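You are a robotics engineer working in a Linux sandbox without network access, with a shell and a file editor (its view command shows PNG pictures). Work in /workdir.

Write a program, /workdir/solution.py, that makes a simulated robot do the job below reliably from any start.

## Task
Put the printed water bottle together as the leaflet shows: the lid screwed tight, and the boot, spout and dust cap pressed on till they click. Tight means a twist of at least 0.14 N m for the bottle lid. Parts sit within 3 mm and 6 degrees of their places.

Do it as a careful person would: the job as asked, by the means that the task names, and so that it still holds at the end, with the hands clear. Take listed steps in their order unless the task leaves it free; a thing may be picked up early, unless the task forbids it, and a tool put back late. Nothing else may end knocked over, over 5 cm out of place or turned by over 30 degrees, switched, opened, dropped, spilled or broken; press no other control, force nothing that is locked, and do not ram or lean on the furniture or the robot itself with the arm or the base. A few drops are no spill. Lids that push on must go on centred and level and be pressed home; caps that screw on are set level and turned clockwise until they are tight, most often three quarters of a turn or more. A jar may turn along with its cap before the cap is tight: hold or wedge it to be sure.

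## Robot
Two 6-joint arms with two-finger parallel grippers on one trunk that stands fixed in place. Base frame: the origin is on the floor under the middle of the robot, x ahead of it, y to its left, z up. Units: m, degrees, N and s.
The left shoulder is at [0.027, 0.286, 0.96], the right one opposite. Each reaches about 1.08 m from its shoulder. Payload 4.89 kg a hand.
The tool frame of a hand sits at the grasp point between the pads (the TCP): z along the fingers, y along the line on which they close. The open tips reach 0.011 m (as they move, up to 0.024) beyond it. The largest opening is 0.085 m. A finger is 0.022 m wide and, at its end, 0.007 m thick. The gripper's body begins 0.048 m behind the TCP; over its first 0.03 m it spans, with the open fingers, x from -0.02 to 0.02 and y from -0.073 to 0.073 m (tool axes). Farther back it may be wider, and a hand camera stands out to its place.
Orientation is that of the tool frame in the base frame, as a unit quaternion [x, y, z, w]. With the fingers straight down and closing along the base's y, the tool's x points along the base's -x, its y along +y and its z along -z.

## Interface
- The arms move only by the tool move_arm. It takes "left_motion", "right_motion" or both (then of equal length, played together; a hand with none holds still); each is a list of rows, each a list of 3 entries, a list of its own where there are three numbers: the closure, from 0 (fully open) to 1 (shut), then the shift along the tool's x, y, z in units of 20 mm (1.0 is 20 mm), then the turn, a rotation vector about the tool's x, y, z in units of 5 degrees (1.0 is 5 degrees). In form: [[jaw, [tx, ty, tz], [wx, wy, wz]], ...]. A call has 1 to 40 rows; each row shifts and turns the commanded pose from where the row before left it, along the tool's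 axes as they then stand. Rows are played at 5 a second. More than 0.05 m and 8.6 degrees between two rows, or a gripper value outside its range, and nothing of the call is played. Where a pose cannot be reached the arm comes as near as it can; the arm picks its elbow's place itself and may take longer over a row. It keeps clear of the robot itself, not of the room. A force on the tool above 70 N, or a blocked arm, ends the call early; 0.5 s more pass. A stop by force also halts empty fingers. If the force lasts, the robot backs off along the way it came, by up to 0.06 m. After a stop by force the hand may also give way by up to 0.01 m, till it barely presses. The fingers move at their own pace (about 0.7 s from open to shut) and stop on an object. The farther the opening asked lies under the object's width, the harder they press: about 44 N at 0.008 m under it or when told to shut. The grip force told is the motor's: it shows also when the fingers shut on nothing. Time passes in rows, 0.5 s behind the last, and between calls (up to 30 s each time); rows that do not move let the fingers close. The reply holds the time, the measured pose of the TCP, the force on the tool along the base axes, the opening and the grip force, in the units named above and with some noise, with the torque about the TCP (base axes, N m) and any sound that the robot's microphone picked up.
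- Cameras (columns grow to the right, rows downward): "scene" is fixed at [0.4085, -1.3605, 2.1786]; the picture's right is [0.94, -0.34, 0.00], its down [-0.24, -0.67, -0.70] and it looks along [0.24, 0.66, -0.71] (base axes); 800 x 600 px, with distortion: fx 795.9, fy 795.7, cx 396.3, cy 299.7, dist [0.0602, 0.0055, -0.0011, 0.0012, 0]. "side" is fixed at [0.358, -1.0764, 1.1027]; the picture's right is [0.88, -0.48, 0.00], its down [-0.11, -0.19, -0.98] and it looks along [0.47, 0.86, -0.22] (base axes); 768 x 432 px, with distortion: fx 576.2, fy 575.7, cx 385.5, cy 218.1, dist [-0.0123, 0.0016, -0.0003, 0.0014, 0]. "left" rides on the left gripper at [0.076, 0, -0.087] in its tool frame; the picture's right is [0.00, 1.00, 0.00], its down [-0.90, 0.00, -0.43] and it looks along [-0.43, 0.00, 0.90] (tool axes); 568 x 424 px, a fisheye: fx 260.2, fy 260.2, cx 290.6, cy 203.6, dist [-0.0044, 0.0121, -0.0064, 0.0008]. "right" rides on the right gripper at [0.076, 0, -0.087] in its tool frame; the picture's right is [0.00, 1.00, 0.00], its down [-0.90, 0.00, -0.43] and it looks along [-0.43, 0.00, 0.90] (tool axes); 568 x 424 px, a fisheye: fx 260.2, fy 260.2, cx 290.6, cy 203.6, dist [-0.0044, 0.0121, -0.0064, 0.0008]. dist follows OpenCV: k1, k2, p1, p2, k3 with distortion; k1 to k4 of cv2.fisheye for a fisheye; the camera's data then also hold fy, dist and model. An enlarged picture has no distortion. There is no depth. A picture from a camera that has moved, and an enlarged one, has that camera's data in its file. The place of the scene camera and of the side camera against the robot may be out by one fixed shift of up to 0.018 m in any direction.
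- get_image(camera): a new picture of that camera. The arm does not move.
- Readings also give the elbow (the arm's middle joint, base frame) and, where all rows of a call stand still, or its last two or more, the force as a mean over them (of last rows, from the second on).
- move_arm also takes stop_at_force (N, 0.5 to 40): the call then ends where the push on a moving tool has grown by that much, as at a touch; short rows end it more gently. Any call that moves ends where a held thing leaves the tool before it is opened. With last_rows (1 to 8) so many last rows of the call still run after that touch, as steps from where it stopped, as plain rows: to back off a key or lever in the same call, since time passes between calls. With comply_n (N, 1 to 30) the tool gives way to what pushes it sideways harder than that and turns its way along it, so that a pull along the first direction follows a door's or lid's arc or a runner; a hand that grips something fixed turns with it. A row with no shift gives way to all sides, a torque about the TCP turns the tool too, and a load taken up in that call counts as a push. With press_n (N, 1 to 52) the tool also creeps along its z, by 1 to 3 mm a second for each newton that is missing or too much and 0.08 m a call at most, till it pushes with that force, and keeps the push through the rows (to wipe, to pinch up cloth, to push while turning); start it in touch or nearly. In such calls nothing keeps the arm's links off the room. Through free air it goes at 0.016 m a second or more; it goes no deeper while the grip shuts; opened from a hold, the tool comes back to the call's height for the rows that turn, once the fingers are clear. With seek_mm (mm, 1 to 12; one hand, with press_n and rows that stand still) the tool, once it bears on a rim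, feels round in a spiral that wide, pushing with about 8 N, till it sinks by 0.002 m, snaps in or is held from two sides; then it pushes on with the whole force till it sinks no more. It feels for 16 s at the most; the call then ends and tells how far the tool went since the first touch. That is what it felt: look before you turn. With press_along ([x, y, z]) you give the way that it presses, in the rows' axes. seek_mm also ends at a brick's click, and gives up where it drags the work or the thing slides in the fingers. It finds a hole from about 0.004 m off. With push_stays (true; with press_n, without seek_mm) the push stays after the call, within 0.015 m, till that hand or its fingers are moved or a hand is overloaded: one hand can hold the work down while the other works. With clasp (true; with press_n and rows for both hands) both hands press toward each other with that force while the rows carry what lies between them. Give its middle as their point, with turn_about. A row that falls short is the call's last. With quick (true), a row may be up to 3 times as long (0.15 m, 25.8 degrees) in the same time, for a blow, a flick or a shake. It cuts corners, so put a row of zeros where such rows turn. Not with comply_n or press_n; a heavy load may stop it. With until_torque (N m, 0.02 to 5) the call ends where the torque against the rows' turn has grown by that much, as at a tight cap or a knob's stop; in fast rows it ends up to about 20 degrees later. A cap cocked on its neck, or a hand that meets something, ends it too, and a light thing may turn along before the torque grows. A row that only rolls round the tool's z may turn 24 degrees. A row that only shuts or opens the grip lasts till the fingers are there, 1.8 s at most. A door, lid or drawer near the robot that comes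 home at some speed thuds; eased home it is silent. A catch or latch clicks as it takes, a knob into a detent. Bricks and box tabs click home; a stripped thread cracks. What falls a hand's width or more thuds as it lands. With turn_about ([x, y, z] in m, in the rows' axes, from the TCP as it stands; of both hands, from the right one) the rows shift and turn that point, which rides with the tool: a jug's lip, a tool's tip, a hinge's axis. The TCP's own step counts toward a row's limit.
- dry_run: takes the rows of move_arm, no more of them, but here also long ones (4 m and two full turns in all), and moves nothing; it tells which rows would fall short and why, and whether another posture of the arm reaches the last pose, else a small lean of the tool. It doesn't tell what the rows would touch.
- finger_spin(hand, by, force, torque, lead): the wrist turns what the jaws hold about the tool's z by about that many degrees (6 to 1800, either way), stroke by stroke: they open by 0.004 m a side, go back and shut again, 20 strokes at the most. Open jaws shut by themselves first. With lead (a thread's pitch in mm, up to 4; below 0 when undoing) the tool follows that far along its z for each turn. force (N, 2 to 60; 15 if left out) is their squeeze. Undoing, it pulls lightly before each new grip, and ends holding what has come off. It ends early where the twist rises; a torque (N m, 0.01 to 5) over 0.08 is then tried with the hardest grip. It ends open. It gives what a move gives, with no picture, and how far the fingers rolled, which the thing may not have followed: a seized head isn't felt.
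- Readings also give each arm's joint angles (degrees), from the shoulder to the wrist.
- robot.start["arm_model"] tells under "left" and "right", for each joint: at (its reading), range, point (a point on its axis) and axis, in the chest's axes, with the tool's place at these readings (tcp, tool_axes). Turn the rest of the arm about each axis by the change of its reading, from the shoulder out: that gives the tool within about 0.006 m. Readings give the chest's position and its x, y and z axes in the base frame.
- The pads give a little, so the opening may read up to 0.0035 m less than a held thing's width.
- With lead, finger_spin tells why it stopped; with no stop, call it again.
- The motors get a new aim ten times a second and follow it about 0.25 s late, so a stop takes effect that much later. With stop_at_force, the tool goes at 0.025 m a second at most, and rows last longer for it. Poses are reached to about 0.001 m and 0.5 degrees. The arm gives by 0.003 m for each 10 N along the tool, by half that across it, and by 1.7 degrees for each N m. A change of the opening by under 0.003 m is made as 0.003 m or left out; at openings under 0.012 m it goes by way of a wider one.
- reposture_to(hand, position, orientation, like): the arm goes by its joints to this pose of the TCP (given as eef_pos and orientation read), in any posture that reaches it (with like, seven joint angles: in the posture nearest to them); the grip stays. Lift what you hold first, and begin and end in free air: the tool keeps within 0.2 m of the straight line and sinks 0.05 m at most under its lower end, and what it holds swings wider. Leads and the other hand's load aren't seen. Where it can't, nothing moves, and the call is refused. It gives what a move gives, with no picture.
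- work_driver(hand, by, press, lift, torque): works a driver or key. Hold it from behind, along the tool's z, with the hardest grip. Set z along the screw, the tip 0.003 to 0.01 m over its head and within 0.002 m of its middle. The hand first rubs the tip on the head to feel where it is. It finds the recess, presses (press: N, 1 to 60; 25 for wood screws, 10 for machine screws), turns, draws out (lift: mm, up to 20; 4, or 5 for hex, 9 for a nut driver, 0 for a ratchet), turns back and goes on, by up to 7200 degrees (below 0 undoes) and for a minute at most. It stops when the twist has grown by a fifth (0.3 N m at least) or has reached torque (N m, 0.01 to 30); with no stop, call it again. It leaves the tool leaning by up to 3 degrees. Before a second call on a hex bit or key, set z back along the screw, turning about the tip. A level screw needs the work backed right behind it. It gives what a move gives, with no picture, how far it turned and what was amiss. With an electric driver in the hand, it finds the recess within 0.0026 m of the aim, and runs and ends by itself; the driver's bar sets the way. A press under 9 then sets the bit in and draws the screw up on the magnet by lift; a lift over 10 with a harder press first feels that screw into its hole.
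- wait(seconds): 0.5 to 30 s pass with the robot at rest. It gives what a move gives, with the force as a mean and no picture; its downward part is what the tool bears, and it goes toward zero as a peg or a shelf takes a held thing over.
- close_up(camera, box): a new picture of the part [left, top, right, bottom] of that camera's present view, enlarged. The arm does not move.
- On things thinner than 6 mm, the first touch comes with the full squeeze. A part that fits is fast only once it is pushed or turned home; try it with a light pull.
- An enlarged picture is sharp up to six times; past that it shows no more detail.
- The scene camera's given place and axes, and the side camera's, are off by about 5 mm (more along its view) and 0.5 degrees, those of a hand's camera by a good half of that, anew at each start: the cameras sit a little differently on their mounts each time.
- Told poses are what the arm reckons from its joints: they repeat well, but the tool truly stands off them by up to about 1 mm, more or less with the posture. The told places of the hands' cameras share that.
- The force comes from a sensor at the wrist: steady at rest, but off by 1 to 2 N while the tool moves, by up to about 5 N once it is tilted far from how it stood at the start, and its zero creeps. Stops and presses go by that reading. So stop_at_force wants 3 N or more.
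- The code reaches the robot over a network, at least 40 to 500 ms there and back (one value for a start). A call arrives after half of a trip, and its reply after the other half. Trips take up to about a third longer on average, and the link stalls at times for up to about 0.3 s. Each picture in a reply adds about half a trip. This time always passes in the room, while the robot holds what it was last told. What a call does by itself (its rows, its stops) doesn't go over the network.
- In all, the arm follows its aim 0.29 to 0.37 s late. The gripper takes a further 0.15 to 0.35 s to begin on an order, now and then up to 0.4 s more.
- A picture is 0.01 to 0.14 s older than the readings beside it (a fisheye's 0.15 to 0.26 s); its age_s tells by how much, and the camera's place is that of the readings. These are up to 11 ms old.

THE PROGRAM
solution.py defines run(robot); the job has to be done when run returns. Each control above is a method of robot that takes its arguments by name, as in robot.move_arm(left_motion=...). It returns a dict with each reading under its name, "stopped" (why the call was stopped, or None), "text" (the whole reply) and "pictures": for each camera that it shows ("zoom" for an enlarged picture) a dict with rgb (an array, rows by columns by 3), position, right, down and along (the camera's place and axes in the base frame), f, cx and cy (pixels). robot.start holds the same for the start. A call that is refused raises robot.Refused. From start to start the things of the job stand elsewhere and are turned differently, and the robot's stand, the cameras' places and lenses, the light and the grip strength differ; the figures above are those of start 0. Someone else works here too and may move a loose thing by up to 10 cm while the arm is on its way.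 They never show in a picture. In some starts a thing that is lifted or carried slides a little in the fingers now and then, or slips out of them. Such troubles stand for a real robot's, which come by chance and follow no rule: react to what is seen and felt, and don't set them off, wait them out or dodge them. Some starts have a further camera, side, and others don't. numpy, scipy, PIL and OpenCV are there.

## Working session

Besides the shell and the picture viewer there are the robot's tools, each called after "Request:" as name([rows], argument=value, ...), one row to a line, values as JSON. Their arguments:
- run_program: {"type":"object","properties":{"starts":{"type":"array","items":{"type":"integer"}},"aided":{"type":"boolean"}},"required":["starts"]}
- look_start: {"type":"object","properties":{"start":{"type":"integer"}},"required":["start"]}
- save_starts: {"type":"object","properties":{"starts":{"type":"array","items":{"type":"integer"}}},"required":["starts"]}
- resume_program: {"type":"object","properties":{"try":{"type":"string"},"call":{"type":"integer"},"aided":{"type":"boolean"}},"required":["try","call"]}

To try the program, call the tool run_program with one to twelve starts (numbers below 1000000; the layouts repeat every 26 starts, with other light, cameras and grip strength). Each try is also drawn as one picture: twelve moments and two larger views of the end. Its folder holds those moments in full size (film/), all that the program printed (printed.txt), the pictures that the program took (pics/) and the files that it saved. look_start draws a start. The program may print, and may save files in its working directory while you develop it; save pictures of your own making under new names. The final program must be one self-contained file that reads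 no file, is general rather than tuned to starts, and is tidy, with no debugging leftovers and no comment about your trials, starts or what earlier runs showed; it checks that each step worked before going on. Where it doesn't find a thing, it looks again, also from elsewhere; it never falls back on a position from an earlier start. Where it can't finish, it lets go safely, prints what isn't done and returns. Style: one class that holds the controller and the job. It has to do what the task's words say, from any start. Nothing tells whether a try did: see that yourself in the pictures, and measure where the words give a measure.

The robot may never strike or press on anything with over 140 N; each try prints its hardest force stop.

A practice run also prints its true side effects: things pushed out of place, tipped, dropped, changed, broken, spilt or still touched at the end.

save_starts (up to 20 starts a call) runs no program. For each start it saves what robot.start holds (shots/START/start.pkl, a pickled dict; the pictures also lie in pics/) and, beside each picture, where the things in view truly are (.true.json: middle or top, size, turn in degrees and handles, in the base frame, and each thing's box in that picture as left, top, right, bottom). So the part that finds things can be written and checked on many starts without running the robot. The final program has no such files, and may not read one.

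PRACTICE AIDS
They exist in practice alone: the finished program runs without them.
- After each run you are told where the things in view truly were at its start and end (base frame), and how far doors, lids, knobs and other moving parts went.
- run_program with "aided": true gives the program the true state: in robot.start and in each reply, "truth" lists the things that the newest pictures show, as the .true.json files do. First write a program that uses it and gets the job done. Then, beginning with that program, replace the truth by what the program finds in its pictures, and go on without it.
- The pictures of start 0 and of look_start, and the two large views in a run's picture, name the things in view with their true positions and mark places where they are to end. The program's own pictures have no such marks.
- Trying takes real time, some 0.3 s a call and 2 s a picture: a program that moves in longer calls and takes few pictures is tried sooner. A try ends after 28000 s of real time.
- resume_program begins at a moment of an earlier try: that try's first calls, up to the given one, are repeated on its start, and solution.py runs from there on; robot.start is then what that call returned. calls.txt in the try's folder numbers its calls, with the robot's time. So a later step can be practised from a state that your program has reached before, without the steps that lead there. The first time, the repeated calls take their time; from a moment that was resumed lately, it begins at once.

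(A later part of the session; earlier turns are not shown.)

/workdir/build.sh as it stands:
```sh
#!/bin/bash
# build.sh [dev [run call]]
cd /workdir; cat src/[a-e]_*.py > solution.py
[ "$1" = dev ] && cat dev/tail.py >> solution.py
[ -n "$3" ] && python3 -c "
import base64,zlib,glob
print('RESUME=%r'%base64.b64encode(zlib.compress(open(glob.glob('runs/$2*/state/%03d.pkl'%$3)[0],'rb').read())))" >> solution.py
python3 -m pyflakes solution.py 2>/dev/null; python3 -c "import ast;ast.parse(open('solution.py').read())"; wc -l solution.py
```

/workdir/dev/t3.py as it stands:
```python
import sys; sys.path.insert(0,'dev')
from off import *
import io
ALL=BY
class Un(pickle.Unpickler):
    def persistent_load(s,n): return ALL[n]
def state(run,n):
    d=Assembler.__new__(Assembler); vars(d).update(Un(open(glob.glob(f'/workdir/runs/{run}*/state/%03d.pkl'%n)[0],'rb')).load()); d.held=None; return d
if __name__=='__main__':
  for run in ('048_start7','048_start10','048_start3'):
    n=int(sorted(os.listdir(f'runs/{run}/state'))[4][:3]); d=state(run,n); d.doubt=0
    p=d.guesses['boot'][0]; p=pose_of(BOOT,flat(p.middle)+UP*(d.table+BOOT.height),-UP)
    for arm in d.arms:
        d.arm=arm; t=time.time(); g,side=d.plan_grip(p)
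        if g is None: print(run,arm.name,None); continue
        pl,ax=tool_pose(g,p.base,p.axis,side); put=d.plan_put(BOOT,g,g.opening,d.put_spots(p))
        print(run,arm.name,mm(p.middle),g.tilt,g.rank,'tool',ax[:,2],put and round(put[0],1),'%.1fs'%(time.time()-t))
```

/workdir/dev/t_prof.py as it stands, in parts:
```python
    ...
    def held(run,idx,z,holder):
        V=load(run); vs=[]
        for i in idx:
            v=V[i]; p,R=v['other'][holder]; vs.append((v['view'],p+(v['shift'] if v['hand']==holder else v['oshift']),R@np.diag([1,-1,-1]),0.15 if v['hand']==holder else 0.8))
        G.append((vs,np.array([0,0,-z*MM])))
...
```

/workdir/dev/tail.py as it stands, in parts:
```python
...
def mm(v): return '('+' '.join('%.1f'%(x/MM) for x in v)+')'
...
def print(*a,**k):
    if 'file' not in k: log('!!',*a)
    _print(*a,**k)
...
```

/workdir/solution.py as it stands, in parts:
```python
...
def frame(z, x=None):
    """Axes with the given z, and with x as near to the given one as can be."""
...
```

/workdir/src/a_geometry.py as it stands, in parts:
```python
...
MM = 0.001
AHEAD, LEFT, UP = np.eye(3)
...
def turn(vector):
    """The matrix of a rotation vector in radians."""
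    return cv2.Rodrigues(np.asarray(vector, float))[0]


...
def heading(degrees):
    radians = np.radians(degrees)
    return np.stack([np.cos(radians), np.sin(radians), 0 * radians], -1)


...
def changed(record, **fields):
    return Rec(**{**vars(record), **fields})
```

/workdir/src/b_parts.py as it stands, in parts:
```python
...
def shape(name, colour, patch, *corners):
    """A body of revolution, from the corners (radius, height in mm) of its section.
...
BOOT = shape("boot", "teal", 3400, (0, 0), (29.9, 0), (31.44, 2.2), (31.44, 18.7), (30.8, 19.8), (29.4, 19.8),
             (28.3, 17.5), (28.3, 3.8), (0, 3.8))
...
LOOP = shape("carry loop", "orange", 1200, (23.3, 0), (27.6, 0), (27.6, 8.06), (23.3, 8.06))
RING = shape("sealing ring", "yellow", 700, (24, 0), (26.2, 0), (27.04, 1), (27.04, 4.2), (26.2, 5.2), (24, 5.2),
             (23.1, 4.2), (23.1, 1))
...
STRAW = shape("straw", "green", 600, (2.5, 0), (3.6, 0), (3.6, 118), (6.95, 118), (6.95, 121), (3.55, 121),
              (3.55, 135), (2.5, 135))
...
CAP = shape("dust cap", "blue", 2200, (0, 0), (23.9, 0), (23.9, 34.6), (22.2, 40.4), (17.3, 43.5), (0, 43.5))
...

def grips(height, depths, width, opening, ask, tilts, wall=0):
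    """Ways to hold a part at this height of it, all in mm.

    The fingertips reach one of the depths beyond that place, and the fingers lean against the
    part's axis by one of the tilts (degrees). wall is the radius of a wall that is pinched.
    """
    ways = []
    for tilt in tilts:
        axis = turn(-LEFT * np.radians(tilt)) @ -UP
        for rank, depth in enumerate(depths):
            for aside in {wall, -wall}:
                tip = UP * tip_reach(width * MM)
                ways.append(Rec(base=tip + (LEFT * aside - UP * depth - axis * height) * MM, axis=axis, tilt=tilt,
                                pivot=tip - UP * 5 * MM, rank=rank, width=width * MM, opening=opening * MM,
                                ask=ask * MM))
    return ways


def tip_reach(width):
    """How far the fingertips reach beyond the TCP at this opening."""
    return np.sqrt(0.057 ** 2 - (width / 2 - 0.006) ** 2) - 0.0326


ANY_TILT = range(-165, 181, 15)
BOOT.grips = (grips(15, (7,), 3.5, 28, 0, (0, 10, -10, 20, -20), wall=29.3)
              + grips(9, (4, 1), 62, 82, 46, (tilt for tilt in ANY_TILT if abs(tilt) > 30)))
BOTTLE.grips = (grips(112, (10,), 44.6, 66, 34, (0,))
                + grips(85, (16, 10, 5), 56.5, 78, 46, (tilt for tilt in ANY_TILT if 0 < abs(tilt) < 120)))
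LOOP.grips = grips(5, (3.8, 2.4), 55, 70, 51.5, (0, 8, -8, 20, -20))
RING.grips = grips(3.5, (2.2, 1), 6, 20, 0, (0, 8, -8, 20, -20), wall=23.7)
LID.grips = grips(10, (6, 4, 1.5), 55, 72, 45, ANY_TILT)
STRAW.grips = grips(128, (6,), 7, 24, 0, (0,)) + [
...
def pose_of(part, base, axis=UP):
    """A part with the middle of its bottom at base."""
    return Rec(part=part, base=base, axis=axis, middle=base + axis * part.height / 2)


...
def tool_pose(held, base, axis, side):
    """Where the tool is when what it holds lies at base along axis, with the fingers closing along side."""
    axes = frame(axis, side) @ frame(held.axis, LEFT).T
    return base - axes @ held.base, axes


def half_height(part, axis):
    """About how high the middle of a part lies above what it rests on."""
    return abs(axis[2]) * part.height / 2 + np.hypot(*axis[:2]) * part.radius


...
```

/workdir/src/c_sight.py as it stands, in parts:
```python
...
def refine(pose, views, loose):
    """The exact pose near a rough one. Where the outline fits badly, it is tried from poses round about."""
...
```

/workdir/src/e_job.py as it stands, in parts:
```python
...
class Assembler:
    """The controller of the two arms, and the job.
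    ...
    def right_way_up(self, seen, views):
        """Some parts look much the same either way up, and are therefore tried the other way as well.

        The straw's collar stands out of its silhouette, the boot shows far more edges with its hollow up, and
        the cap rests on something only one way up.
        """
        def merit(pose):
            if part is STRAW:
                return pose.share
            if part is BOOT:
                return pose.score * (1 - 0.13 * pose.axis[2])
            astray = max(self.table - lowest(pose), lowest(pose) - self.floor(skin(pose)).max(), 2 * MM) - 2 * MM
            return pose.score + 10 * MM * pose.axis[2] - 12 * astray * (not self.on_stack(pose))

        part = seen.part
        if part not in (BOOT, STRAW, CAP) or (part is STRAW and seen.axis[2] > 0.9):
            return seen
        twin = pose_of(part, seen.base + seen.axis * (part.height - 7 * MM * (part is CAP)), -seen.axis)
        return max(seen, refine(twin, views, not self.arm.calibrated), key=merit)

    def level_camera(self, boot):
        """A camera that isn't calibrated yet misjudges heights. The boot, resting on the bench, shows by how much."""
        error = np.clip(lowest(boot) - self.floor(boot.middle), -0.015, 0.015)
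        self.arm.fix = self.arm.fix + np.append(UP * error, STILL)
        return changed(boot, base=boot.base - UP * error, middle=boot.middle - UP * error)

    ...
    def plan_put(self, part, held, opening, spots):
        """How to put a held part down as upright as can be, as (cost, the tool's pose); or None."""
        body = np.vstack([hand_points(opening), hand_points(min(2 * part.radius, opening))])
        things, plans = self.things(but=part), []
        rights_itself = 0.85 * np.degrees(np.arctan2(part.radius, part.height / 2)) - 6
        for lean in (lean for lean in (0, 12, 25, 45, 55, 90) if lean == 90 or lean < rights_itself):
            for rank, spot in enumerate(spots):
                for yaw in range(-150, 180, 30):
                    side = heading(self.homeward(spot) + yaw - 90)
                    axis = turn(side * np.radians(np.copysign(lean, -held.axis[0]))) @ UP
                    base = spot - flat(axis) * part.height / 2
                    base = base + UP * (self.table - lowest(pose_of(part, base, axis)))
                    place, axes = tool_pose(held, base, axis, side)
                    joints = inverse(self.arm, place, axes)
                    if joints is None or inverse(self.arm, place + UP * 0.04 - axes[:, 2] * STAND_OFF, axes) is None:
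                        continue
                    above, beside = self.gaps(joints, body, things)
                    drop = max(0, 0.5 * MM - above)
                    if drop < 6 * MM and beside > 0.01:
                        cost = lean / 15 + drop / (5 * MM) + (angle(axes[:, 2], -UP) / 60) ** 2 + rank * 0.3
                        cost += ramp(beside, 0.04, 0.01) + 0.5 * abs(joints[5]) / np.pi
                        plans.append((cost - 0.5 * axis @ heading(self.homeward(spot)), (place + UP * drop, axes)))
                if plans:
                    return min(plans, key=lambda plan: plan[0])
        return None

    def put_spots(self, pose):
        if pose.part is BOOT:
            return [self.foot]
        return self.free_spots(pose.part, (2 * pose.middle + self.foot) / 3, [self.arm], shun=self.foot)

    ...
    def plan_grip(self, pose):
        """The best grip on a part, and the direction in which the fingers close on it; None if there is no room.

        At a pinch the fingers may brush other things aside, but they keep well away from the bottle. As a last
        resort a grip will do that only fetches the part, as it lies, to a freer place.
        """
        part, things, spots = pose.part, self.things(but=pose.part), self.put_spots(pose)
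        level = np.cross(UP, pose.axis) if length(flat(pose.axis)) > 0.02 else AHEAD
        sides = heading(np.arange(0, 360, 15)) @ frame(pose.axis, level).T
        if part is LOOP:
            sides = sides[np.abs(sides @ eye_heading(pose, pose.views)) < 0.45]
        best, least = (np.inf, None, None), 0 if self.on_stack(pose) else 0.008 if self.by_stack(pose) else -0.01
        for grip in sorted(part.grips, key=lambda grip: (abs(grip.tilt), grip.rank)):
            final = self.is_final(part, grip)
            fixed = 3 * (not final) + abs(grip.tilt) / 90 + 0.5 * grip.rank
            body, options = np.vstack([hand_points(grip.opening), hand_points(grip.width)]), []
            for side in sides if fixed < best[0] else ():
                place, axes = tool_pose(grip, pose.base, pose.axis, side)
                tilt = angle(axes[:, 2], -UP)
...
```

```bash
cd /workdir && python3 - <<'E'
import re
p='src/b_parts.py'; s=open(p).read()
s=s.replace('''LOOP.grips = grips(5, (3.8, 2.4), 55, 70, 51.5, (0, 8, -8, 20, -20))
RING.grips = grips(3.5, (2.2, 1), 6, 20, 0, (0, 8, -8, 20, -20), wall=23.7)
''','''LOOP.grips = grips(5, (3.8, 2.4), 55, 70, 51.5, (0, 8, -8, 20, -20)) + grips(4, (8, 4), 55, 70, 51.5, ASKEW)
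RING.grips = (grips(3.5, (2.2, 1), 6, 20, 0, (0, 8, -8, 20, -20), wall=23.7)
              + grips(2.6, (8, 4), 54, 68, 40, ASKEW))
''')
s=s.replace('''ANY_TILT = range(-165, 181, 15)
BOOT.grips = (grips(15, (7,), 3.5, 28, 0, (0, 10, -10, 20, -20), wall=29.3)
              + grips(9, (4, 1), 62, 82, 46, (tilt for tilt in ANY_TILT if abs(tilt) > 30)))
''','''ANY_TILT = range(-165, 181, 15)
ASKEW = [tilt for tilt in ANY_TILT if abs(tilt) > 30]
BOOT.grips = grips(15, (7,), 3.5, 28, 0, (0, 10, -10, 20, -20), wall=29.3) + grips(9, (4, 1), 62, 82, 46, ASKEW)
''')
open(p,'w').write(s)
E
./build.sh dev; head -20 dev/off.py
cat > dev/t5.py <<'E'
import sys; sys.path.insert(0,'dev')
from t3 import *
d=state('055_start1522',240); d.doubt=0; d.arm=d.arms[1]
p0=d.guesses['sealing ring'][0]; print(mm(p0.middle),p0.axis)
for x in (1.03,.95,.8):
  for hd in [None,0,30,60,90,120,150]:
    ax=p0.axis if hd is None else heading(hd)
    m=np.array([x,p0.middle[1],d.table+RING.radius])
    p=pose_of(RING,m-ax*RING.height/2,ax); d.guesses['sealing ring']=[p]
    t=time.time(); g,side=d.plan_grip(p)
    if g is None: print(x,hd,None); continue
    pl,ax=tool_pose(g,p.base,p.axis,side); put=d.plan_put(RING,g,g.opening,d.put_spots(p))
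    print(x,hd,g.tilt,g.rank,'tool',ax[:,2].round(2),'side',side.round(2),put and round(put[0],1),'%.1fs'%(time.time()-t))
E
python3 dev/t5.py
```

```text
1554 solution.py
import numpy as np, pickle, glob, time, os, sys
from PIL import Image
np.set_printoptions(suppress=True,linewidth=200,precision=3)
for f in sorted(glob.glob('/workdir/src/[a-e]_*.py')): exec(compile(open(f).read(),f,'exec'))
_t=open('/workdir/dev/tail.py').read(); exec(_t[_t.index('def mm('):_t.index('def keep(')])
BY={p.name:p for p in (*PARTS,BLOCK,MOUTH)}
import json
@lru_cache(None)
def shots(run): return [(f[:-4]+'png',json.load(open(f))) for f in sorted(glob.glob(run+'/pics/*_zoom.json'))]
def picture(run,v,tool):
    if hasattr(v,'nth'): return shots(run)[v.nth][0]
    eye=v.place+v.tool@v.eye if tool else v.eye; ax=v.tool@v.axes if tool else v.axes
    return min(shots(run),key=lambda s:length(np.array(s[1]['position'])-eye)+length(np.array(s[1]['along'])-ax[:,2])+abs(s[1]['f']-v.f))[0]
def load(f):
    d=pickle.load(open(f,'rb')); run=f.split('/ov/')[0]; V=[]
    for v in d['views']:
        v=Rec(**v); rgb=np.array(Image.open(picture(run,v,'_held_' in f)).convert('RGB'))
        v.image=cv2.GaussianBlur(rgb.astype(np.float32),(0,0),.9); v.logs=np.log(v.image/v.white+.04); v.maps={}
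        v.things=[pose_of(BY[n],b,a) for n,b,a in v.things]
        mask=np.pad(np.ones(np.subtract(rgb.shape[:2],12),np.uint8),6); tool='_held_' in f
(1030.0 -174.0 766.3) [-0.017  1.    -0.004]
1.03 None 75 1 tool [ 0.49 -0.25 -0.84] side [0.87 0.02 0.5 ] 2.7 1.1s
1.03 0 -105 1 tool [ 0.26  0.48 -0.84] side [0.   0.87 0.5 ] 4.8 1.3s
1.03 30 -105 1 tool [ 0.47 -0.29 -0.84] side [-0.43  0.75 -0.5 ] 4.8 1.4s
1.03 60 105 0 tool [ 0.35  0.1  -0.93] side [ 0.84 -0.48  0.26] 4.7 1.6s
1.03 90 75 1 tool [ 0.48 -0.26 -0.84] side [ 0.87 -0.    0.5 ] 2.7 0.8s
1.03 120 75 1 tool [ 0.55  0.02 -0.84] side [0.75 0.43 0.5 ] 2.7 0.8s
1.03 150 60 0 tool [ 0.55 -0.06 -0.84] side [0.48 0.84 0.26] 2.2 1.3s
0.95 None -60 0 tool [ 0.23 -0.5  -0.83] side [-0.97 -0.02 -0.26] 2.2 2.0s
0.95 0 -90 0 tool [-0.    0.26 -0.97] side [0.   0.97 0.26] 3.9 1.5s
0.95 30 -90 0 tool [ 0.13 -0.22 -0.97] side [-0.48  0.84 -0.26] 3.9 1.8s
0.95 60 -90 0 tool [ 0.22 -0.13 -0.97] side [-0.84  0.48 -0.26] 3.9 2.1s
0.95 90 -60 0 tool [ 0.22 -0.5  -0.84] side [-0.97  0.   -0.26] 2.2 2.1s
0.95 120 60 0 tool [ 0.25 -0.43 -0.87] side [0.87 0.5  0.  ] 2.2 2.2s
0.95 150 60 0 tool [ 0.43 -0.25 -0.87] side [0.5  0.87 0.  ] 2.2 1.6s
0.8 None -75 0 tool [ 0.   -0.26 -0.96] side [-1.   -0.02 -0.  ] 3.5 2.3s
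0.8 0 -75 0 tool [-0.26  0.   -0.97] side [0. 1. 0.] 3.5 2.2s
0.8 30 -75 0 tool [-0.22 -0.13 -0.97] side [-0.5   0.87  0.  ] 3.5 2.3s
0.8 60 60 0 tool [-0.25 -0.43 -0.87] side [ 0.87 -0.5   0.  ] 2.0 2.3s
0.8 90 -75 0 tool [-0.   -0.26 -0.97] side [-1.  0.  0.] 3.5 2.2s
0.8 120 -75 0 tool [ 0.13 -0.22 -0.97] side [-0.87 -0.5   0.  ] 3.5 2.3s
0.8 150 60 0 tool [ 0.43 -0.25 -0.87] side [0.5  0.87 0.  ] 2.0 2.2s
```

```bash
cd /workdir && ./build.sh dev 055_start1522 240 && echo "STOP=4; MOST=340" >> solution.py; sed -n '236,242p' runs/055_start1522/calls.txt | cut -c1-200
```

```text
1555 solution.py
236 541.7 s close_up
237 545.1 s move_arm
238 545.4 s close_up
239 548.8 s move_arm
240 549.0 s close_up
241 554.7 s move_arm
242 554.9 s close_up
```

Request:
resume_program(try="055_start1522", call=240, aided=true)

```text
start 1522: the program ran to its end; ended at 798 s after 101 calls; force stops 0; side effects: none; picture: runs/056_start1522/film.png
truly, at the start (base frame, m): bottle boot middle [0.94, -0.164, 0.75], turned 9.0 degrees; carry loop middle [0.915, 0.057, 0.76], turned -91.0 degrees; sealing ring middle [0.917, 0.247, 0.758], turned -91.0 degrees; drinking straw middle [0.935, -0.427, 0.815], turned -89.0 degrees; printed bottle middle [0.894, 0.149, 0.776], turned -81.0 degrees; bottle lid middle [0.919, -0.336, 0.761], turned 74.0 degrees; drinking spout middle [0.905, -0.515, 0.763], turned -14.0 degrees; dust cap middle [0.919, -0.6, 0.767], turned -16.0 degrees
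truly, at the end (base frame, m): bottle boot middle [0.747, -0.001, 0.75], turned 41.0 degrees; carry loop middle [0.76, 0.0, 0.848], turned 6.0 degrees; sealing ring middle [1.07, -0.202, 0.742], turned 133.0 degrees; drinking straw middle [0.935, -0.427, 0.815], turned -89.0 degrees; printed bottle middle [0.747, -0.001, 0.806], turned 163.0 degrees; bottle lid middle [0.919, -0.336, 0.761], turned 74.0 degrees; drinking spout middle [0.905, -0.515, 0.763], turned -14.0 degrees; dust cap middle [0.919, -0.6, 0.767], turned -16.0 degrees; bottle parts board middle [0.916, 0.145, 0.748], turned -91.0 degrees; small yellow t-shirt middle [0.797, 0.458, 0.775], its own corners (two of the hem, then the upper outer ends) [[0.719, 0.451, 0.745], [0.791, 0.461, 0.745], [0.847, 0.357, 0.745], [0.743, 0.533, 0.745]], the middle of its top edge [0.882, 0.433, 0.749], 21% lying open
the fingers missed the sealing ring; trying again
the fingers missed the sealing ring; trying again
the sealing ring slipped out of the fingers; trying again
there was no room for the fingers at the sealing ring; trying again
there was no room for the fingers at the sealing ring; trying again
there was no room for the fingers at the sealing ring; trying again
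there was no room for the fingers at the sealing ring; trying again
there was no room for the fingers at the sealing ring; trying again
there was no room for the fingers at the sealing ring; trying again
Traceback (most recent call last):
  File "solution.py", line 1552, in run
    try: d.run()
         ~~~~~^^
  File "solution.py", line 1550, in <lambda>
    d.run=lambda:(d.assemble(),d.park(),print('done'))
                  ~~~~~~~~~~^^
  File "solution.py", line 1385, in assemble
    self.advance()
    ~~~~~~~~~~~~^^
  File "solution.py", line 1467, in advance
    if len(s.mounted)>=STOP or N[0]>MOST: raise LookupError('dev stop')
                                          ^^^^^^^^^^^^^^^^^^^^^^^^^^^^^
LookupError: dev stop
```

```bash
cd /workdir && cut -c1-220 runs/056_start1522/log.txt; ls runs/056_start1522/ov runs/056_start1522/state
```

```text
 442 c241 == sealing ring clicks 1 (747.2 -2.9 739.5)
 450 c245 look sealing ring right OK 2 (1030.3 -173.7 765.6) share 0.99 err(0.3 -1.7 -1.4) tilt 90.2/90 
 451 c245 grip tilt 75 rank 1 tool 33 q6 100 gaps (2.3 26.7)
 468 c252 stand-off share 0.97 err(-1.7 -2.0 -0.1) tilt 89.8/90 w 68.3
 468 c252 !! the fingers missed the sealing ring; trying again
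 482 c257 look bottle left OK 2 (745.7 -0.6 805.1) share 0.74 err(-1.3 0.4 -0.9) tilt 0.0/0 vs seat (-1.5 2.3 -0.3)
 482 c257 == sealing ring clicks 1 (745.7 -0.6 739.5)
 496 c262 look sealing ring right OK 2 (1032.7 -174.2 764.6) share 0.99 err(0.7 -2.2 -1.4) tilt 90.2/90 
 497 c262 grip tilt 75 rank 1 tool 33 q6 99 gaps (1.3 31.2)
 514 c269 stand-off share 0.97 err(-0.3 -1.9 -1.1) tilt 89.8/90 w 68.3
 514 c269 !! the fingers missed the sealing ring; trying again
 525 c273 look bottle right OK 2 (747.4 -2.9 804.6) share 0.65 err(0.4 -1.9 -1.4) tilt 0.4/0 vs seat (1.7 -2.8 -0.8)
 525 c273 == sealing ring clicks 1 (747.4 -2.9 739.5)
 534 c277 look sealing ring right OK 2 (1034.1 -173.9 763.8) share 0.99 err(1.1 -1.9 -2.2) tilt 90.3/90 
 535 c277 grip tilt 75 rank 1 tool 33 q6 99 gaps (0.5 28.8)
 550 c282 stand-off share 0.97 err(2.8 -2.7 0.4) tilt 89.6/90 w 41.3
 553 c283 !! the sealing ring slipped out of the fingers; trying again
 564 c287 look bottle right OK 2 (747.2 -2.5 804.5) share 0.73 err(0.2 -1.5 -1.5) tilt 0.4/0 vs seat (-0.5 -0.0 -0.9)
 564 c287 == sealing ring clicks 1 (747.2 -2.5 739.5)
 573 c291 recentre
 580 c295 look sealing ring right OK 2 (1070.5 -204.4 740.8) share 0.99 err(0.5 -2.4 -1.2) tilt 0.1/180 
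 581 c295 !! there was no room for the fingers at the sealing ring; trying again
 589 c299 look bottle right OK 2 (747.1 -2.9 805.5) share 0.76 err(0.1 -1.9 -0.5) tilt 0.0/0 vs seat (-0.1 -0.4 0.1)
 590 c299 == sealing ring clicks 1 (747.1 -2.9 739.5)
 599 c303 look sealing ring right OK 2 (1071.1 -204.3 740.2) share 0.99 err(1.1 -2.3 -1.8) tilt 0.3/180 
 599 c303 !! there was no room for the fingers at the sealing ring; trying again
 606 c307 look bottle right OK 2 (747.2 -2.9 805.0) share 0.76 err(0.2 -1.9 -1.0) tilt 0.3/0 vs seat (0.0 -0.2 -0.4)
 606 c307 == sealing ring clicks 1 (747.2 -2.9 739.5)
 613 c311 look sealing ring right OK 2 (1070.6 -204.6 740.6) share 0.99 err(0.6 -2.6 -1.4) tilt 0.2/180 
 613 c311 !! there was no room for the fingers at the sealing ring; trying again
 622 c315 look bottle right OK 2 (747.2 -2.9 804.8) share 0.75 err(0.2 -1.9 -1.2) tilt 0.3/0 vs seat (-0.2 -0.3 -0.5)
 622 c315 == sealing ring clicks 1 (747.2 -2.9 739.5)
 631 c319 look sealing ring right OK 2 (1070.7 -204.7 740.6) share 0.99 err(0.7 -2.7 -1.4) tilt 0.1/180 
 631 c319 !! there was no room for the fingers at the sealing ring; trying again
 640 c323 look bottle right OK 2 (747.1 -2.9 805.0) share 0.75 err(0.1 -1.9 -1.0) tilt 0.3/0 vs seat (-0.2 -0.3 -0.4)
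 640 c323 == sealing ring clicks 1 (747.1 -2.9 739.5)
 649 c327 look sealing ring right OK 2 (1070.7 -204.6 740.6) share 0.99 err(0.7 -2.6 -1.4) tilt 0.2/180 
 649 c327 !! there was no room for the fingers at the sealing ring; trying again
 663 c332 look bottle left OK 2 (745.8 -0.9 804.8) share 0.72 err(-1.2 0.1 -1.2) tilt 0.0/0 vs seat (-1.4 2.0 -0.6)
 663 c332 == sealing ring clicks 1 (745.8 -0.9 739.5)
 676 c337 look sealing ring right OK 2 (1070.2 -204.7 741.4) share 0.99 err(0.2 -2.7 -0.6) tilt 0.3/180 
 677 c337 !! there was no room for the fingers at the sealing ring; trying again
 685 c341 look bottle right OK 2 (747.2 -2.9 805.6) share 0.66 err(0.2 -1.9 -0.4) tilt 0.2/0 vs seat (1.5 -2.3 0.2)
 685 c341 !! Traceback (most recent call last):
  File "solution.py", line 1552, in run
    try: d.run()
         ~~~~~^^
  File "solution.py", line 1550, in <lambda>
    d.run=lambda:(d.assemble(),d.park(),print('done'))
                  ~~~~~~~~~~^^
  File "solution.py", line 1385, in assemble
    self.advance()
    ~~~~~~~~~~~~^^
  File "solution.py", line 1467, in advance
    if len(s.mounted)>=STOP or N[0]>MOST: raise LookupError('dev stop')
                                          ^^^^^^^^^^^^^^^^^^^^^^^^^^^^^
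LookupError: dev stop

 685 c341 end clock 797.6 peak MB 159
runs/056_start1522/ov:
245_look_ring.jpg
245_look_ring.pkl
252_stand_ring.jpg
252_stand_ring.pkl
257_look_bottle.jpg
257_look_bottle.pkl
262_look_ring.jpg
262_look_ring.pkl
269_stand_ring.jpg
269_stand_ring.pkl
273_look_bottle.jpg
273_look_bottle.pkl
277_look_ring.jpg
277_look_ring.pkl
282_stand_ring.jpg
282_stand_ring.pkl
287_look_bottle.jpg
287_look_bottle.pkl
295_look_ring.jpg
295_look_ring.pkl
299_look_bottle.jpg
299_look_bottle.pkl
303_look_ring.jpg
303_look_ring.pkl
307_look_bottle.jpg
307_look_bottle.pkl
311_look_ring.jpg
311_look_ring.pkl
315_look_bottle.jpg
315_look_bottle.pkl
319_look_ring.jpg
319_look_ring.pkl
323_look_bottle.jpg
323_look_bottle.pkl
327_look_ring.jpg
327_look_ring.pkl
332_look_bottle.jpg
332_look_bottle.pkl
337_look_ring.jpg
337_look_ring.pkl
341_look_bottle.jpg
341_look_bottle.pkl

runs/056_start1522/state:
241.pkl
257.pkl
273.pkl
287.pkl
299.pkl
307.pkl
315.pkl
323.pkl
332.pkl
```

View /workdir/runs/056_start1522/film.png

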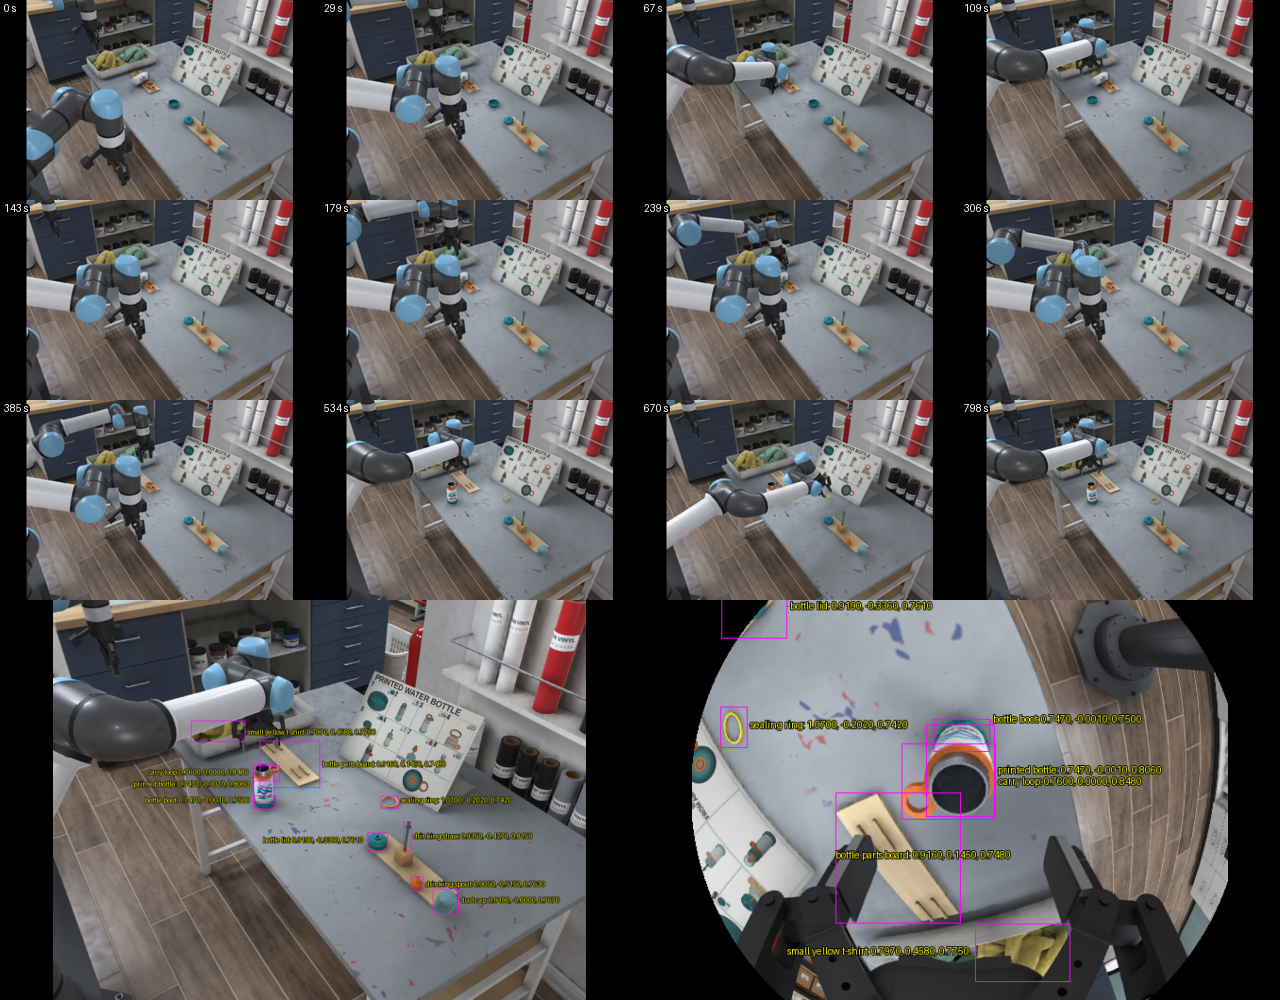

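```bash
cd /workdir && python3 - <<'E'
p='src/b_parts.py'; s=open(p).read()
a=s.index('def grips('); b=s.index('def tip_reach')
s=s[:a]+'''def grips(height, depths, width, opening, ask, tilts, wall=0, corner=0):
    """Ways to hold a part at this height of it, all in mm.

    The fingertips reach one of the depths beyond that place, and the fingers lean against the
    part's axis by one of the tilts (degrees). wall is the radius of a wall that is pinched. Leaning
    fingers meet a flat part only near their lower corner, which is so far from their middle.
    """
    ways, tip = [], UP * tip_reach(width * MM)
    for tilt in tilts:
        axis = turn(-LEFT * np.radians(tilt)) @ -UP
        for rank, depth in enumerate(depths):
            for aside in {wall, -wall}:
                place = tip + np.array([-corner * np.sign(tilt), aside, -depth]) * MM
                ways.append(Rec(base=place - axis * height * MM, axis=axis, tilt=tilt, pivot=tip - UP * 5 * MM,
                                rank=rank, width=width * MM, opening=opening * MM, ask=ask * MM))
    return ways


'''+s[b:]
a=s.index('LOOP.grips ='); b=s.index('LID.grips =')
s=s[:a]+'''LOOP.grips = (grips(5, (3.8, 2.4), 55, 70, 51.5, (0, 8, -8)) + grips(5, (3, 1.5), 55, 70, 51.5, LEANING, corner=8)
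              + grips(4, (8, 4), 55, 70, 51.5, ASKEW))
RING.grips = (grips(3.5, (2.2, 1), 6, 20, 0, (0, 8, -8), wall=23.7)
              + grips(3.5, (5, 1, 0), 6, 20, 0, LEANING, wall=23.7, corner=8))
'''+s[b:]
s=s.replace('''ASKEW = [tilt for tilt in ANY_TILT if abs(tilt) > 30]
''','''ASKEW = [tilt for tilt in ANY_TILT if abs(tilt) > 30]
LEANING = (20, -20, 32, -32, 45, -45, 60, -60)
''')
open(p,'w').write(s)
p='src/e_job.py'; s=open(p).read()
old=s[s.index('        part = seen.part\n        if part not in (BOOT, STRAW, CAP)'):s.index('    def level_camera')]
new='''        part = seen.part
        twin = pose_of(part, seen.base + seen.axis * (part.height - 7 * MM * (part is CAP)), -seen.axis)
        if part in (LOOP, RING) and twin.axis @ (UP - AHEAD) > 0:
            return changed(seen, **vars(twin))
        if part not in (BOOT, STRAW, CAP) or (part is STRAW and seen.axis[2] > 0.9):
            return seen
        return max(seen, refine(twin, views, not self.arm.calibrated), key=merit)

'''
s=s.replace(old,new)
s=s.replace('''        The straw's collar stands out of its silhouette, the boot shows far more edges with its hollow up, and
        the cap rests on something only one way up.
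''','''        The straw's collar stands out of its silhouette, the boot shows far more edges with its hollow up, and
        the cap rests on something only one way up. The loop and the ring have no top: they face up, or the robot.
''')
open(p,'w').write(s)
E
cat > dev/t5.py <<'E'
import sys; sys.path.insert(0,'dev')
from t3 import *
d=state('055_start1522',240); d.doubt=0; d.arm=d.arms[1]
g=[g for g in RING.grips if g.tilt==32][0]; print('axis',g.axis,'base',mm(g.base))
for part in (RING,LOOP):
 for x in (1.07,1.03,.95):
  for hd in [None,90,120,150,180,240]:
    ax=UP if hd is None else heading(hd)
    m=np.array([x,-.174,d.table+half_height(part,ax)]); d.edge[0]=x
    p=pose_of(part,m-ax*part.height/2,ax); d.guesses['sealing ring']=[]; p.views=[]
    globals()['eye_heading']=lambda l,v:AHEAD if hd is None else UP
    Assembler.plan_grip.__globals__['eye_heading']=globals()['eye_heading']
    t=time.time(); g,side=d.plan_grip(p)
    if g is None: print(part.name,x,hd,None); continue
    pl,ax=tool_pose(g,p.base,p.axis,side); put=d.plan_put(part,g,g.opening,d.put_spots(p))
    print(part.name,x,hd,g.tilt,g.rank,'tool',ax[:,2].round(2),'side',side.round(2),put and round(put[0],1),'%.1fs'%(time.time()-t))
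E
python3 dev/t5.py
```

```text
axis [ 0.53   0.    -0.848] base (-9.9 -23.7 22.3)
sealing ring 1.07 None -32 1 tool [ 0.53 -0.   -0.85] side [0. 1. 0.] 0.3 1.0s
sealing ring 1.07 90 None
sealing ring 1.07 120 60 0 tool [ 0.78 -0.13 -0.61] side [0.61 0.35 0.71] 1.8 0.5s
sealing ring 1.07 150 45 1 tool [ 0.7  -0.2  -0.68] side [0.48 0.84 0.26] 0.8 0.9s
sealing ring 1.07 180 45 1 tool [ 0.71 -0.   -0.71] side [0. 1. 0.] 0.8 0.9s
sealing ring 1.07 240 -45 1 tool [ 0.35  0.61 -0.71] side [ 0.87 -0.5   0.  ] 0.6 0.9s
sealing ring 1.03 None -20 1 tool [ 0.34 -0.   -0.94] side [0. 1. 0.] 0.1 0.7s
sealing ring 1.03 90 None
sealing ring 1.03 120 60 0 tool [ 0.44 -0.32 -0.84] side [0.84 0.48 0.26] 1.8 0.7s
sealing ring 1.03 150 60 0 tool [ 0.43 -0.25 -0.87] side [0.5  0.87 0.  ] 1.8 1.2s
sealing ring 1.03 180 45 1 tool [ 0.71 -0.   -0.71] side [0. 1. 0.] 0.8 1.0s
sealing ring 1.03 240 -32 1 tool [ 0.42  0.73 -0.53] side [ 0.87 -0.5   0.  ] 0.3 1.2s
sealing ring 0.95 None 0 0 tool [ 0.  0. -1.] side [0.26 0.97 0.  ] 0.0 0.2s
sealing ring 0.95 90 60 0 tool [ 0.22 -0.5  -0.84] side [ 0.97 -0.    0.26] 1.8 0.7s
sealing ring 0.95 120 60 0 tool [ 0.25 -0.43 -0.87] side [0.87 0.5  0.  ] 1.8 1.0s
sealing ring 0.95 150 60 0 tool [ 0.43 -0.25 -0.87] side [0.5  0.87 0.  ] 1.8 1.3s
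sealing ring 0.95 180 45 1 tool [ 0.71 -0.   -0.71] side [0. 1. 0.] 0.8 1.0s
sealing ring 0.95 240 -45 1 tool [ 0.35  0.61 -0.71] side [ 0.87 -0.5   0.  ] 0.6 1.2s
carry loop 1.07 None -45 1 tool [ 0.71 -0.   -0.71] side [0. 1. 0.] 0.6 0.3s
carry loop 1.07 90 None
carry loop 1.07 120 None
carry loop 1.07 150 45 0 tool [ 0.7  -0.2  -0.68] side [0.48 0.84 0.26] 0.8 0.7s
carry loop 1.07 180 45 0 tool [ 0.71 -0.   -0.71] side [0. 1. 0.] 0.8 0.5s
carry loop 1.07 240 -45 0 tool [ 0.51  0.52 -0.68] side [ 0.84 -0.48  0.26] 0.7 0.6s
carry loop 1.03 None -32 0 tool [ 0.53 -0.   -0.85] side [0. 1. 0.] 0.3 0.3s
carry loop 1.03 90 None
carry loop 1.03 120 None
carry loop 1.03 150 60 0 tool [ 0.43 -0.25 -0.87] side [0.5  0.87 0.  ] 1.4 1.3s
carry loop 1.03 180 45 0 tool [ 0.71 -0.   -0.71] side [0. 1. 0.] 0.8 0.6s
carry loop 1.03 240 -45 0 tool [ 0.35  0.61 -0.71] side [ 0.87 -0.5   0.  ] 0.7 1.2s
carry loop 0.95 None -20 0 tool [ 0.34 -0.   -0.94] side [0. 1. 0.] 0.1 0.4s
carry loop 0.95 90 60 0 tool [ 0.22 -0.5  -0.84] side [ 0.97 -0.    0.26] 1.4 2.1s
carry loop 0.95 120 60 0 tool [ 0.25 -0.43 -0.87] side [0.87 0.5  0.  ] 1.4 1.8s
carry loop 0.95 150 45 0 tool [ 0.61 -0.35 -0.71] side [0.5  0.87 0.  ] 0.8 1.6s
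carry loop 0.95 180 45 0 tool [ 0.71 -0.   -0.71] side [0. 1. 0.] 0.8 0.7s
carry loop 0.95 240 -45 0 tool [ 0.35  0.61 -0.71] side [ 0.87 -0.5   0.  ] 0.7 1.3s
```

```bash
cd /workdir && python3 - <<'E'
p='src/b_parts.py'; s=open(p).read()
a=s.index('RING.grips ='); b=s.index('LID.grips =')
s=s[:a]+'''RING.grips = (grips(3.5, (2.2, 1), 6, 20, 0, (0, 8, -8), wall=23.7)
              + grips(3.5, (1, 0), 6, 20, 0, LEANING, wall=23.7, corner=8))
RING.grips += [changed(RING.grips[0], base=UP * (tip_reach(0) + 0.016) - face * RING.height / 2, axis=face, tilt=90)
               for face in (LEFT, -LEFT)]       # one that stands on its edge is taken by its faces
'''+s[b:]
s=s.replace('LEANING = (20, -20, 32, -32, 45, -45, 60, -60)','LEANING = (20, -20, 32, -32, 45, -45)')
s=s.replace('''    """Where the tool is when what it holds lies at base along axis, with the fingers closing along side."""
    axes = frame(axis, side) @ frame(held.axis, LEFT).T
''','''    """Where the tool is when what it holds lies at base along axis, with the fingers closing along side.

    Fingers that hold a part by its faces are as broad along side instead.
    """
    axes = frame(axis, side) @ frame(held.axis, LEFT if abs(held.axis[1]) < 0.7 else AHEAD).T
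''')
open(p,'w').write(s)
p='src/e_job.py'; s=open(p).read()
s=s.replace('np.copysign(lean, -held.axis[0])','np.copysign(lean, held.axis[1] - held.axis[0])')
s=s.replace('''        if part in (LOOP, RING) and twin.axis @ (UP - AHEAD) > 0:''','''        if part in (LOOP, RING) and twin.axis[2] > 0:''')
s=s.replace("The loop and the ring have no top: they face up, or the robot.","The loop and the ring are the same either way up.")
open(p,'w').write(s)
E
sed -i "s/print(part.name,x,hd,g.tilt,g.rank,'tool',ax\[:,2\].round(2),'side',side.round(2),put and round(put\[0\],1)/print(part.name,x,hd,g.tilt,g.rank,'tool',ax[:,2].round(2),'side',side.round(2),put and (round(put[0],1),put[1][1][:,2].round(2))/" dev/t5.py
python3 dev/t5.py | grep ring; ./build.sh dev 055_start1522 240 && echo "STOP=4; MOST=330" >> solution.py
```

```text
sealing ring 1.07 None -32 0 tool [ 0.53 -0.   -0.85] side [0. 1. 0.] (np.float64(0.3), array([ 0.5 ,  0.17, -0.85])) 1.0s
sealing ring 1.07 90 90 0 tool [ 0.5  -0.   -0.87] side [-0.87  0.   -0.5 ] (np.float64(3.8), array([ 0.14,  0.69, -0.71])) 0.4s
sealing ring 1.07 120 90 0 tool [ 0.43  0.25 -0.87] side [-0.75 -0.43 -0.5 ] (np.float64(3.8), array([ 0.14,  0.69, -0.71])) 0.4s
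sealing ring 1.07 150 45 0 tool [ 0.7  -0.2  -0.68] side [0.48 0.84 0.26] (np.float64(0.8), array([ 0.14,  0.69, -0.71])) 0.4s
sealing ring 1.07 180 45 0 tool [ 0.71 -0.   -0.71] side [0. 1. 0.] (np.float64(0.8), array([ 0.14,  0.69, -0.71])) 0.5s
sealing ring 1.07 240 -45 0 tool [ 0.35  0.61 -0.71] side [ 0.87 -0.5   0.  ] (np.float64(0.6), array([ 0.67,  0.23, -0.71])) 0.4s
sealing ring 1.03 None -20 0 tool [ 0.34 -0.   -0.94] side [0. 1. 0.] (np.float64(0.1), array([ 0.32,  0.11, -0.94])) 0.6s
sealing ring 1.03 90 90 0 tool [ 0.5  -0.   -0.87] side [-0.87  0.   -0.5 ] (np.float64(3.8), array([ 0.14,  0.69, -0.71])) 0.4s
sealing ring 1.03 120 90 0 tool [ 0.43  0.25 -0.87] side [-0.75 -0.43 -0.5 ] (np.float64(3.8), array([ 0.14,  0.69, -0.71])) 0.5s
sealing ring 1.03 150 45 0 tool [ 0.7  -0.2  -0.68] side [0.48 0.84 0.26] (np.float64(0.8), array([ 0.14,  0.69, -0.71])) 0.6s
sealing ring 1.03 180 45 0 tool [ 0.71 -0.   -0.71] side [0. 1. 0.] (np.float64(0.8), array([ 0.14,  0.69, -0.71])) 0.5s
sealing ring 1.03 240 -32 0 tool [ 0.42  0.73 -0.53] side [ 0.87 -0.5   0.  ] (np.float64(0.3), array([ 0.5 ,  0.17, -0.85])) 0.5s
sealing ring 0.95 None 0 0 tool [ 0.  0. -1.] side [0.26 0.97 0.  ] (np.float64(0.0), array([ 0.,  0., -1.])) 0.2s
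sealing ring 0.95 90 90 0 tool [ 0.26 -0.   -0.97] side [-0.97  0.   -0.26] (np.float64(3.8), array([ 0.14,  0.69, -0.71])) 0.4s
sealing ring 0.95 120 -45 0 tool [ 0.35 -0.61 -0.71] side [-0.87 -0.5   0.  ] (np.float64(0.6), array([ 0.67,  0.23, -0.71])) 0.6s
sealing ring 0.95 150 45 0 tool [ 0.7  -0.2  -0.68] side [0.48 0.84 0.26] (np.float64(0.8), array([ 0.14,  0.69, -0.71])) 0.7s
sealing ring 0.95 180 45 0 tool [ 0.71 -0.   -0.71] side [0. 1. 0.] (np.float64(0.8), array([ 0.14,  0.69, -0.71])) 0.6s
sealing ring 0.95 240 -45 0 tool [ 0.35  0.61 -0.71] side [ 0.87 -0.5   0.  ] (np.float64(0.6), array([ 0.67,  0.23, -0.71])) 0.6s
1564 solution.py
```

Request:
resume_program(try="055_start1522", call=240, aided=true)

```text
start 1522: the program ran to its end; ended at 712 s after 67 calls; force stops 0; side effects: none; picture: runs/057_start1522/film.png
truly, at the start (base frame, m): bottle boot middle [0.94, -0.164, 0.75], turned 9.0 degrees; carry loop middle [0.915, 0.057, 0.76], turned -91.0 degrees; sealing ring middle [0.917, 0.247, 0.758], turned -91.0 degrees; drinking straw middle [0.935, -0.427, 0.815], turned -89.0 degrees; printed bottle middle [0.894, 0.149, 0.776], turned -81.0 degrees; bottle lid middle [0.919, -0.336, 0.761], turned 74.0 degrees; drinking spout middle [0.905, -0.515, 0.763], turned -14.0 degrees; dust cap middle [0.919, -0.6, 0.767], turned -16.0 degrees
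truly, at the end (base frame, m): bottle boot middle [0.747, -0.001, 0.75], turned 41.0 degrees; carry loop middle [0.759, 0.0, 0.848], turned 6.0 degrees; sealing ring middle [0.747, -0.001, 0.855], turned 126.0 degrees; drinking straw middle [0.935, -0.427, 0.815], turned -89.0 degrees; printed bottle middle [0.747, -0.001, 0.806], turned 163.0 degrees; bottle lid middle [0.919, -0.336, 0.761], turned 74.0 degrees; drinking spout middle [0.905, -0.515, 0.763], turned -14.0 degrees; dust cap middle [0.919, -0.6, 0.767], turned -16.0 degrees; bottle parts board middle [0.916, 0.145, 0.748], turned -91.0 degrees; small yellow t-shirt middle [0.797, 0.458, 0.775], its own corners (two of the hem, then the upper outer ends) [[0.719, 0.451, 0.745], [0.791, 0.461, 0.745], [0.847, 0.357, 0.745], [0.743, 0.533, 0.745]], the middle of its top edge [0.882, 0.433, 0.749], 21% lying open
the sealing ring slipped out of the fingers; trying again
Traceback (most recent call last):
  File "solution.py", line 1561, in run
    try: d.run()
         ~~~~~^^
  File "solution.py", line 1559, in <lambda>
    d.run=lambda:(d.assemble(),d.park(),print('done'))
                  ~~~~~~~~~~^^
  File "solution.py", line 1394, in assemble
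    self.advance()
    ~~~~~~~~~~~~^^
  File "solution.py", line 1476, in advance
    if len(s.mounted)>=STOP or N[0]>MOST: raise LookupError('dev stop')
                                          ^^^^^^^^^^^^^^^^^^^^^^^^^^^^^
LookupError: dev stop
```

```bash
cd /workdir && cut -c1-220 runs/057_start1522/log.txt | head -50; python3 - <<'E'
import glob,cv2,numpy as np
fs=[f for f in sorted(glob.glob('runs/057_start1522/ov/*ring.jpg'))]
ims=[]
for f in fs:
    im=cv2.imread(f); cv2.putText(im,f.split('/')[-1],(2,14),0,.45,(255,255,255),1); 
    ims+= [im[:,i:i+284] for i in range(0,im.shape[1],284)][:1]
while len(ims)%5: ims.append(ims[0]*0)
cv2.imwrite('m1.png',np.vstack([np.hstack(ims[i:i+5]) for i in range(0,len(ims),5)]))
E
```

```text
   1 c241 == sealing ring clicks 1 (747.2 -2.9 739.5)
   8 c245 look sealing ring right OK 2 (1030.7 -173.8 765.2) share 0.99 err(0.7 -1.8 -1.8) tilt 89.7/90 
   9 c245 grip tilt 45 rank 0 tool 47 q6 -99 gaps (1.5 27.7)
  22 c250    jaws 0.0 -> 3.2 (1004.9 -195.1 769.6) [ 1.3 -0.6  0.4]
  23 c250 stand-off share 0.96 err(0.0 -1.3 -4.5) tilt 89.8/90 w 3.2
  26 c252 held share 0.88 sunk 1.8 off grip (-0.1 -1.1 3.1) 0.1 deg w 3.2 err(0.9 0.6 -2.3) tilt 89.9/85
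  26 c252 put_down
  27 c252 carry 85 rows  0.8s 29 47 39 31 29 29 26 26 28 28 26 27 29
  43 c254    .  (946.6 -187.9 826.5) F [1.5, 0.1, 1.1] w 0.0 stopped in row 7 (right hand): the held thing left the tool; the commanded  
  43 c254 !! the sealing ring slipped out of the fingers; trying again
  50 c258 look bottle right OK 2 (747.2 -2.7 804.9) share 0.75 err(0.2 -1.7 -1.1) tilt 0.3/0 vs seat (-0.1 -0.1 -0.5)
  50 c258 == sealing ring clicks 1 (747.2 -2.7 739.5)
  58 c262 recentre
  65 c266 look sealing ring right OK 2 (998.5 -177.3 740.7) share 0.99 err(0.5 -2.3 -1.3) tilt 0.1/0 
  66 c266 grip tilt -20 rank 0 tool 20 q6 8 gaps (0.2 66.4)
  79 c271    jaws 0.0 -> 3.2 (998.7 -152.7 767.8) [1.2 2.5 3.9]
  79 c271 stand-off share 0.97 err(1.7 -0.9 -2.0) tilt 0.3/1 w 3.2
  83 c273 held share 0.95 sunk 0.7 off grip (2.7 -0.9 -0.2) 2.6 deg w 3.2 err(0.3 -1.0 -1.7) tilt 2.3/3
  83 c273 put_down
  83 c273 carry 32 rows  0.2s 25 28 27 26 25 29 28 28 27 27 28 28 24 25 27 28
  99 c276    .  (810.5 -152.5 767.1) F [0.7, 0.0, 1.5] w 3.2 stopped in row 10 (right hand): the force on the tool changed by as much as 
  99 c276 let go lean 0 drop -0.8
 102 c278 == sealing ring clicks 1 (747.2 -2.7 739.5)
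 110 c282 look sealing ring right OK 2 (835.1 -159.8 741.2) share 0.99 err(0.1 -1.8 -0.8) tilt 0.8/0 
 110 c282 grip tilt 0 rank 0 tool 0 q6 99 gaps (0.4 14.8)
 125 c287    jaws 0.0 -> 5.9 (811.6 -159.4 764.5) [ 0.2 -0.6  0.7]
 125 c287 stand-off share 0.97 err(0.2 -0.8 -1.7) tilt 0.0/0 w 5.9
 128 c289 held share 0.94 sunk -0.6 off grip (-0.6 -0.1 -0.6) 0.5 deg w 5.9 err(0.3 -1.3 -0.6) tilt 0.4/0
 129 c289 carry 43 rows  0.5s 35 40 55 60 60 60 86 126 140 140 155 155 155 155 154
 145 c293 carry 24 rows  0.1s 145 145 145 145 150 150 150 150 150 155 155 155
 157 c297 held share 0.96 sunk -0.9 off grip (-0.5 0.2 -0.9) 0.2 deg w 5.9 err(-0.1 -0.7 -1.0) tilt 0.2/0
 160 c298 aim share 0.98 moved (0.1 0.7 0.0) err(0.4 -1.0 -1.0) tilt 0.0/0
 165 c300    .  (768.1 -13.6 892.2) F [0.3, -0.1, 1.7] w 5.9 stopped in row 5 (right hand): the force on the tool changed by as much as  
 169 c301    .  (768.1 -13.6 892.2) F [0.4, -0.2, 1.8] w 5.9 stopped in row 3 (right hand): the force on the tool changed by as much as  
 169 c301 lower True (0.0 0.3 127.9)
 173 c303 == sealing ring clicks 1 (747.4 -2.0 739.5)
 180 c307 look sealing ring right OK 2 (747.5 -2.8 854.2) share 0.70 err(0.5 -1.8 -0.8) tilt 0.8/0 vs seat (0.1 -0.8 0.1)
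 180 c307 !! Traceback (most recent call last):
  File "solution.py", line 1561, in run
    try: d.run()
         ~~~~~^^
  File "solution.py", line 1559, in <lambda>
    d.run=lambda:(d.assemble(),d.park(),print('done'))
                  ~~~~~~~~~~^^
  File "solution.py", line 1394, in assemble
    self.advance()
    ~~~~~~~~~~~~^^
  File "solution.py", line 1476, in advance
    if len(s.mounted)>=STOP or N[0]>MOST: raise LookupError('dev stop')
                                          ^^^^^^^^^^^^^^^^^^^^^^^^^^^^^
```

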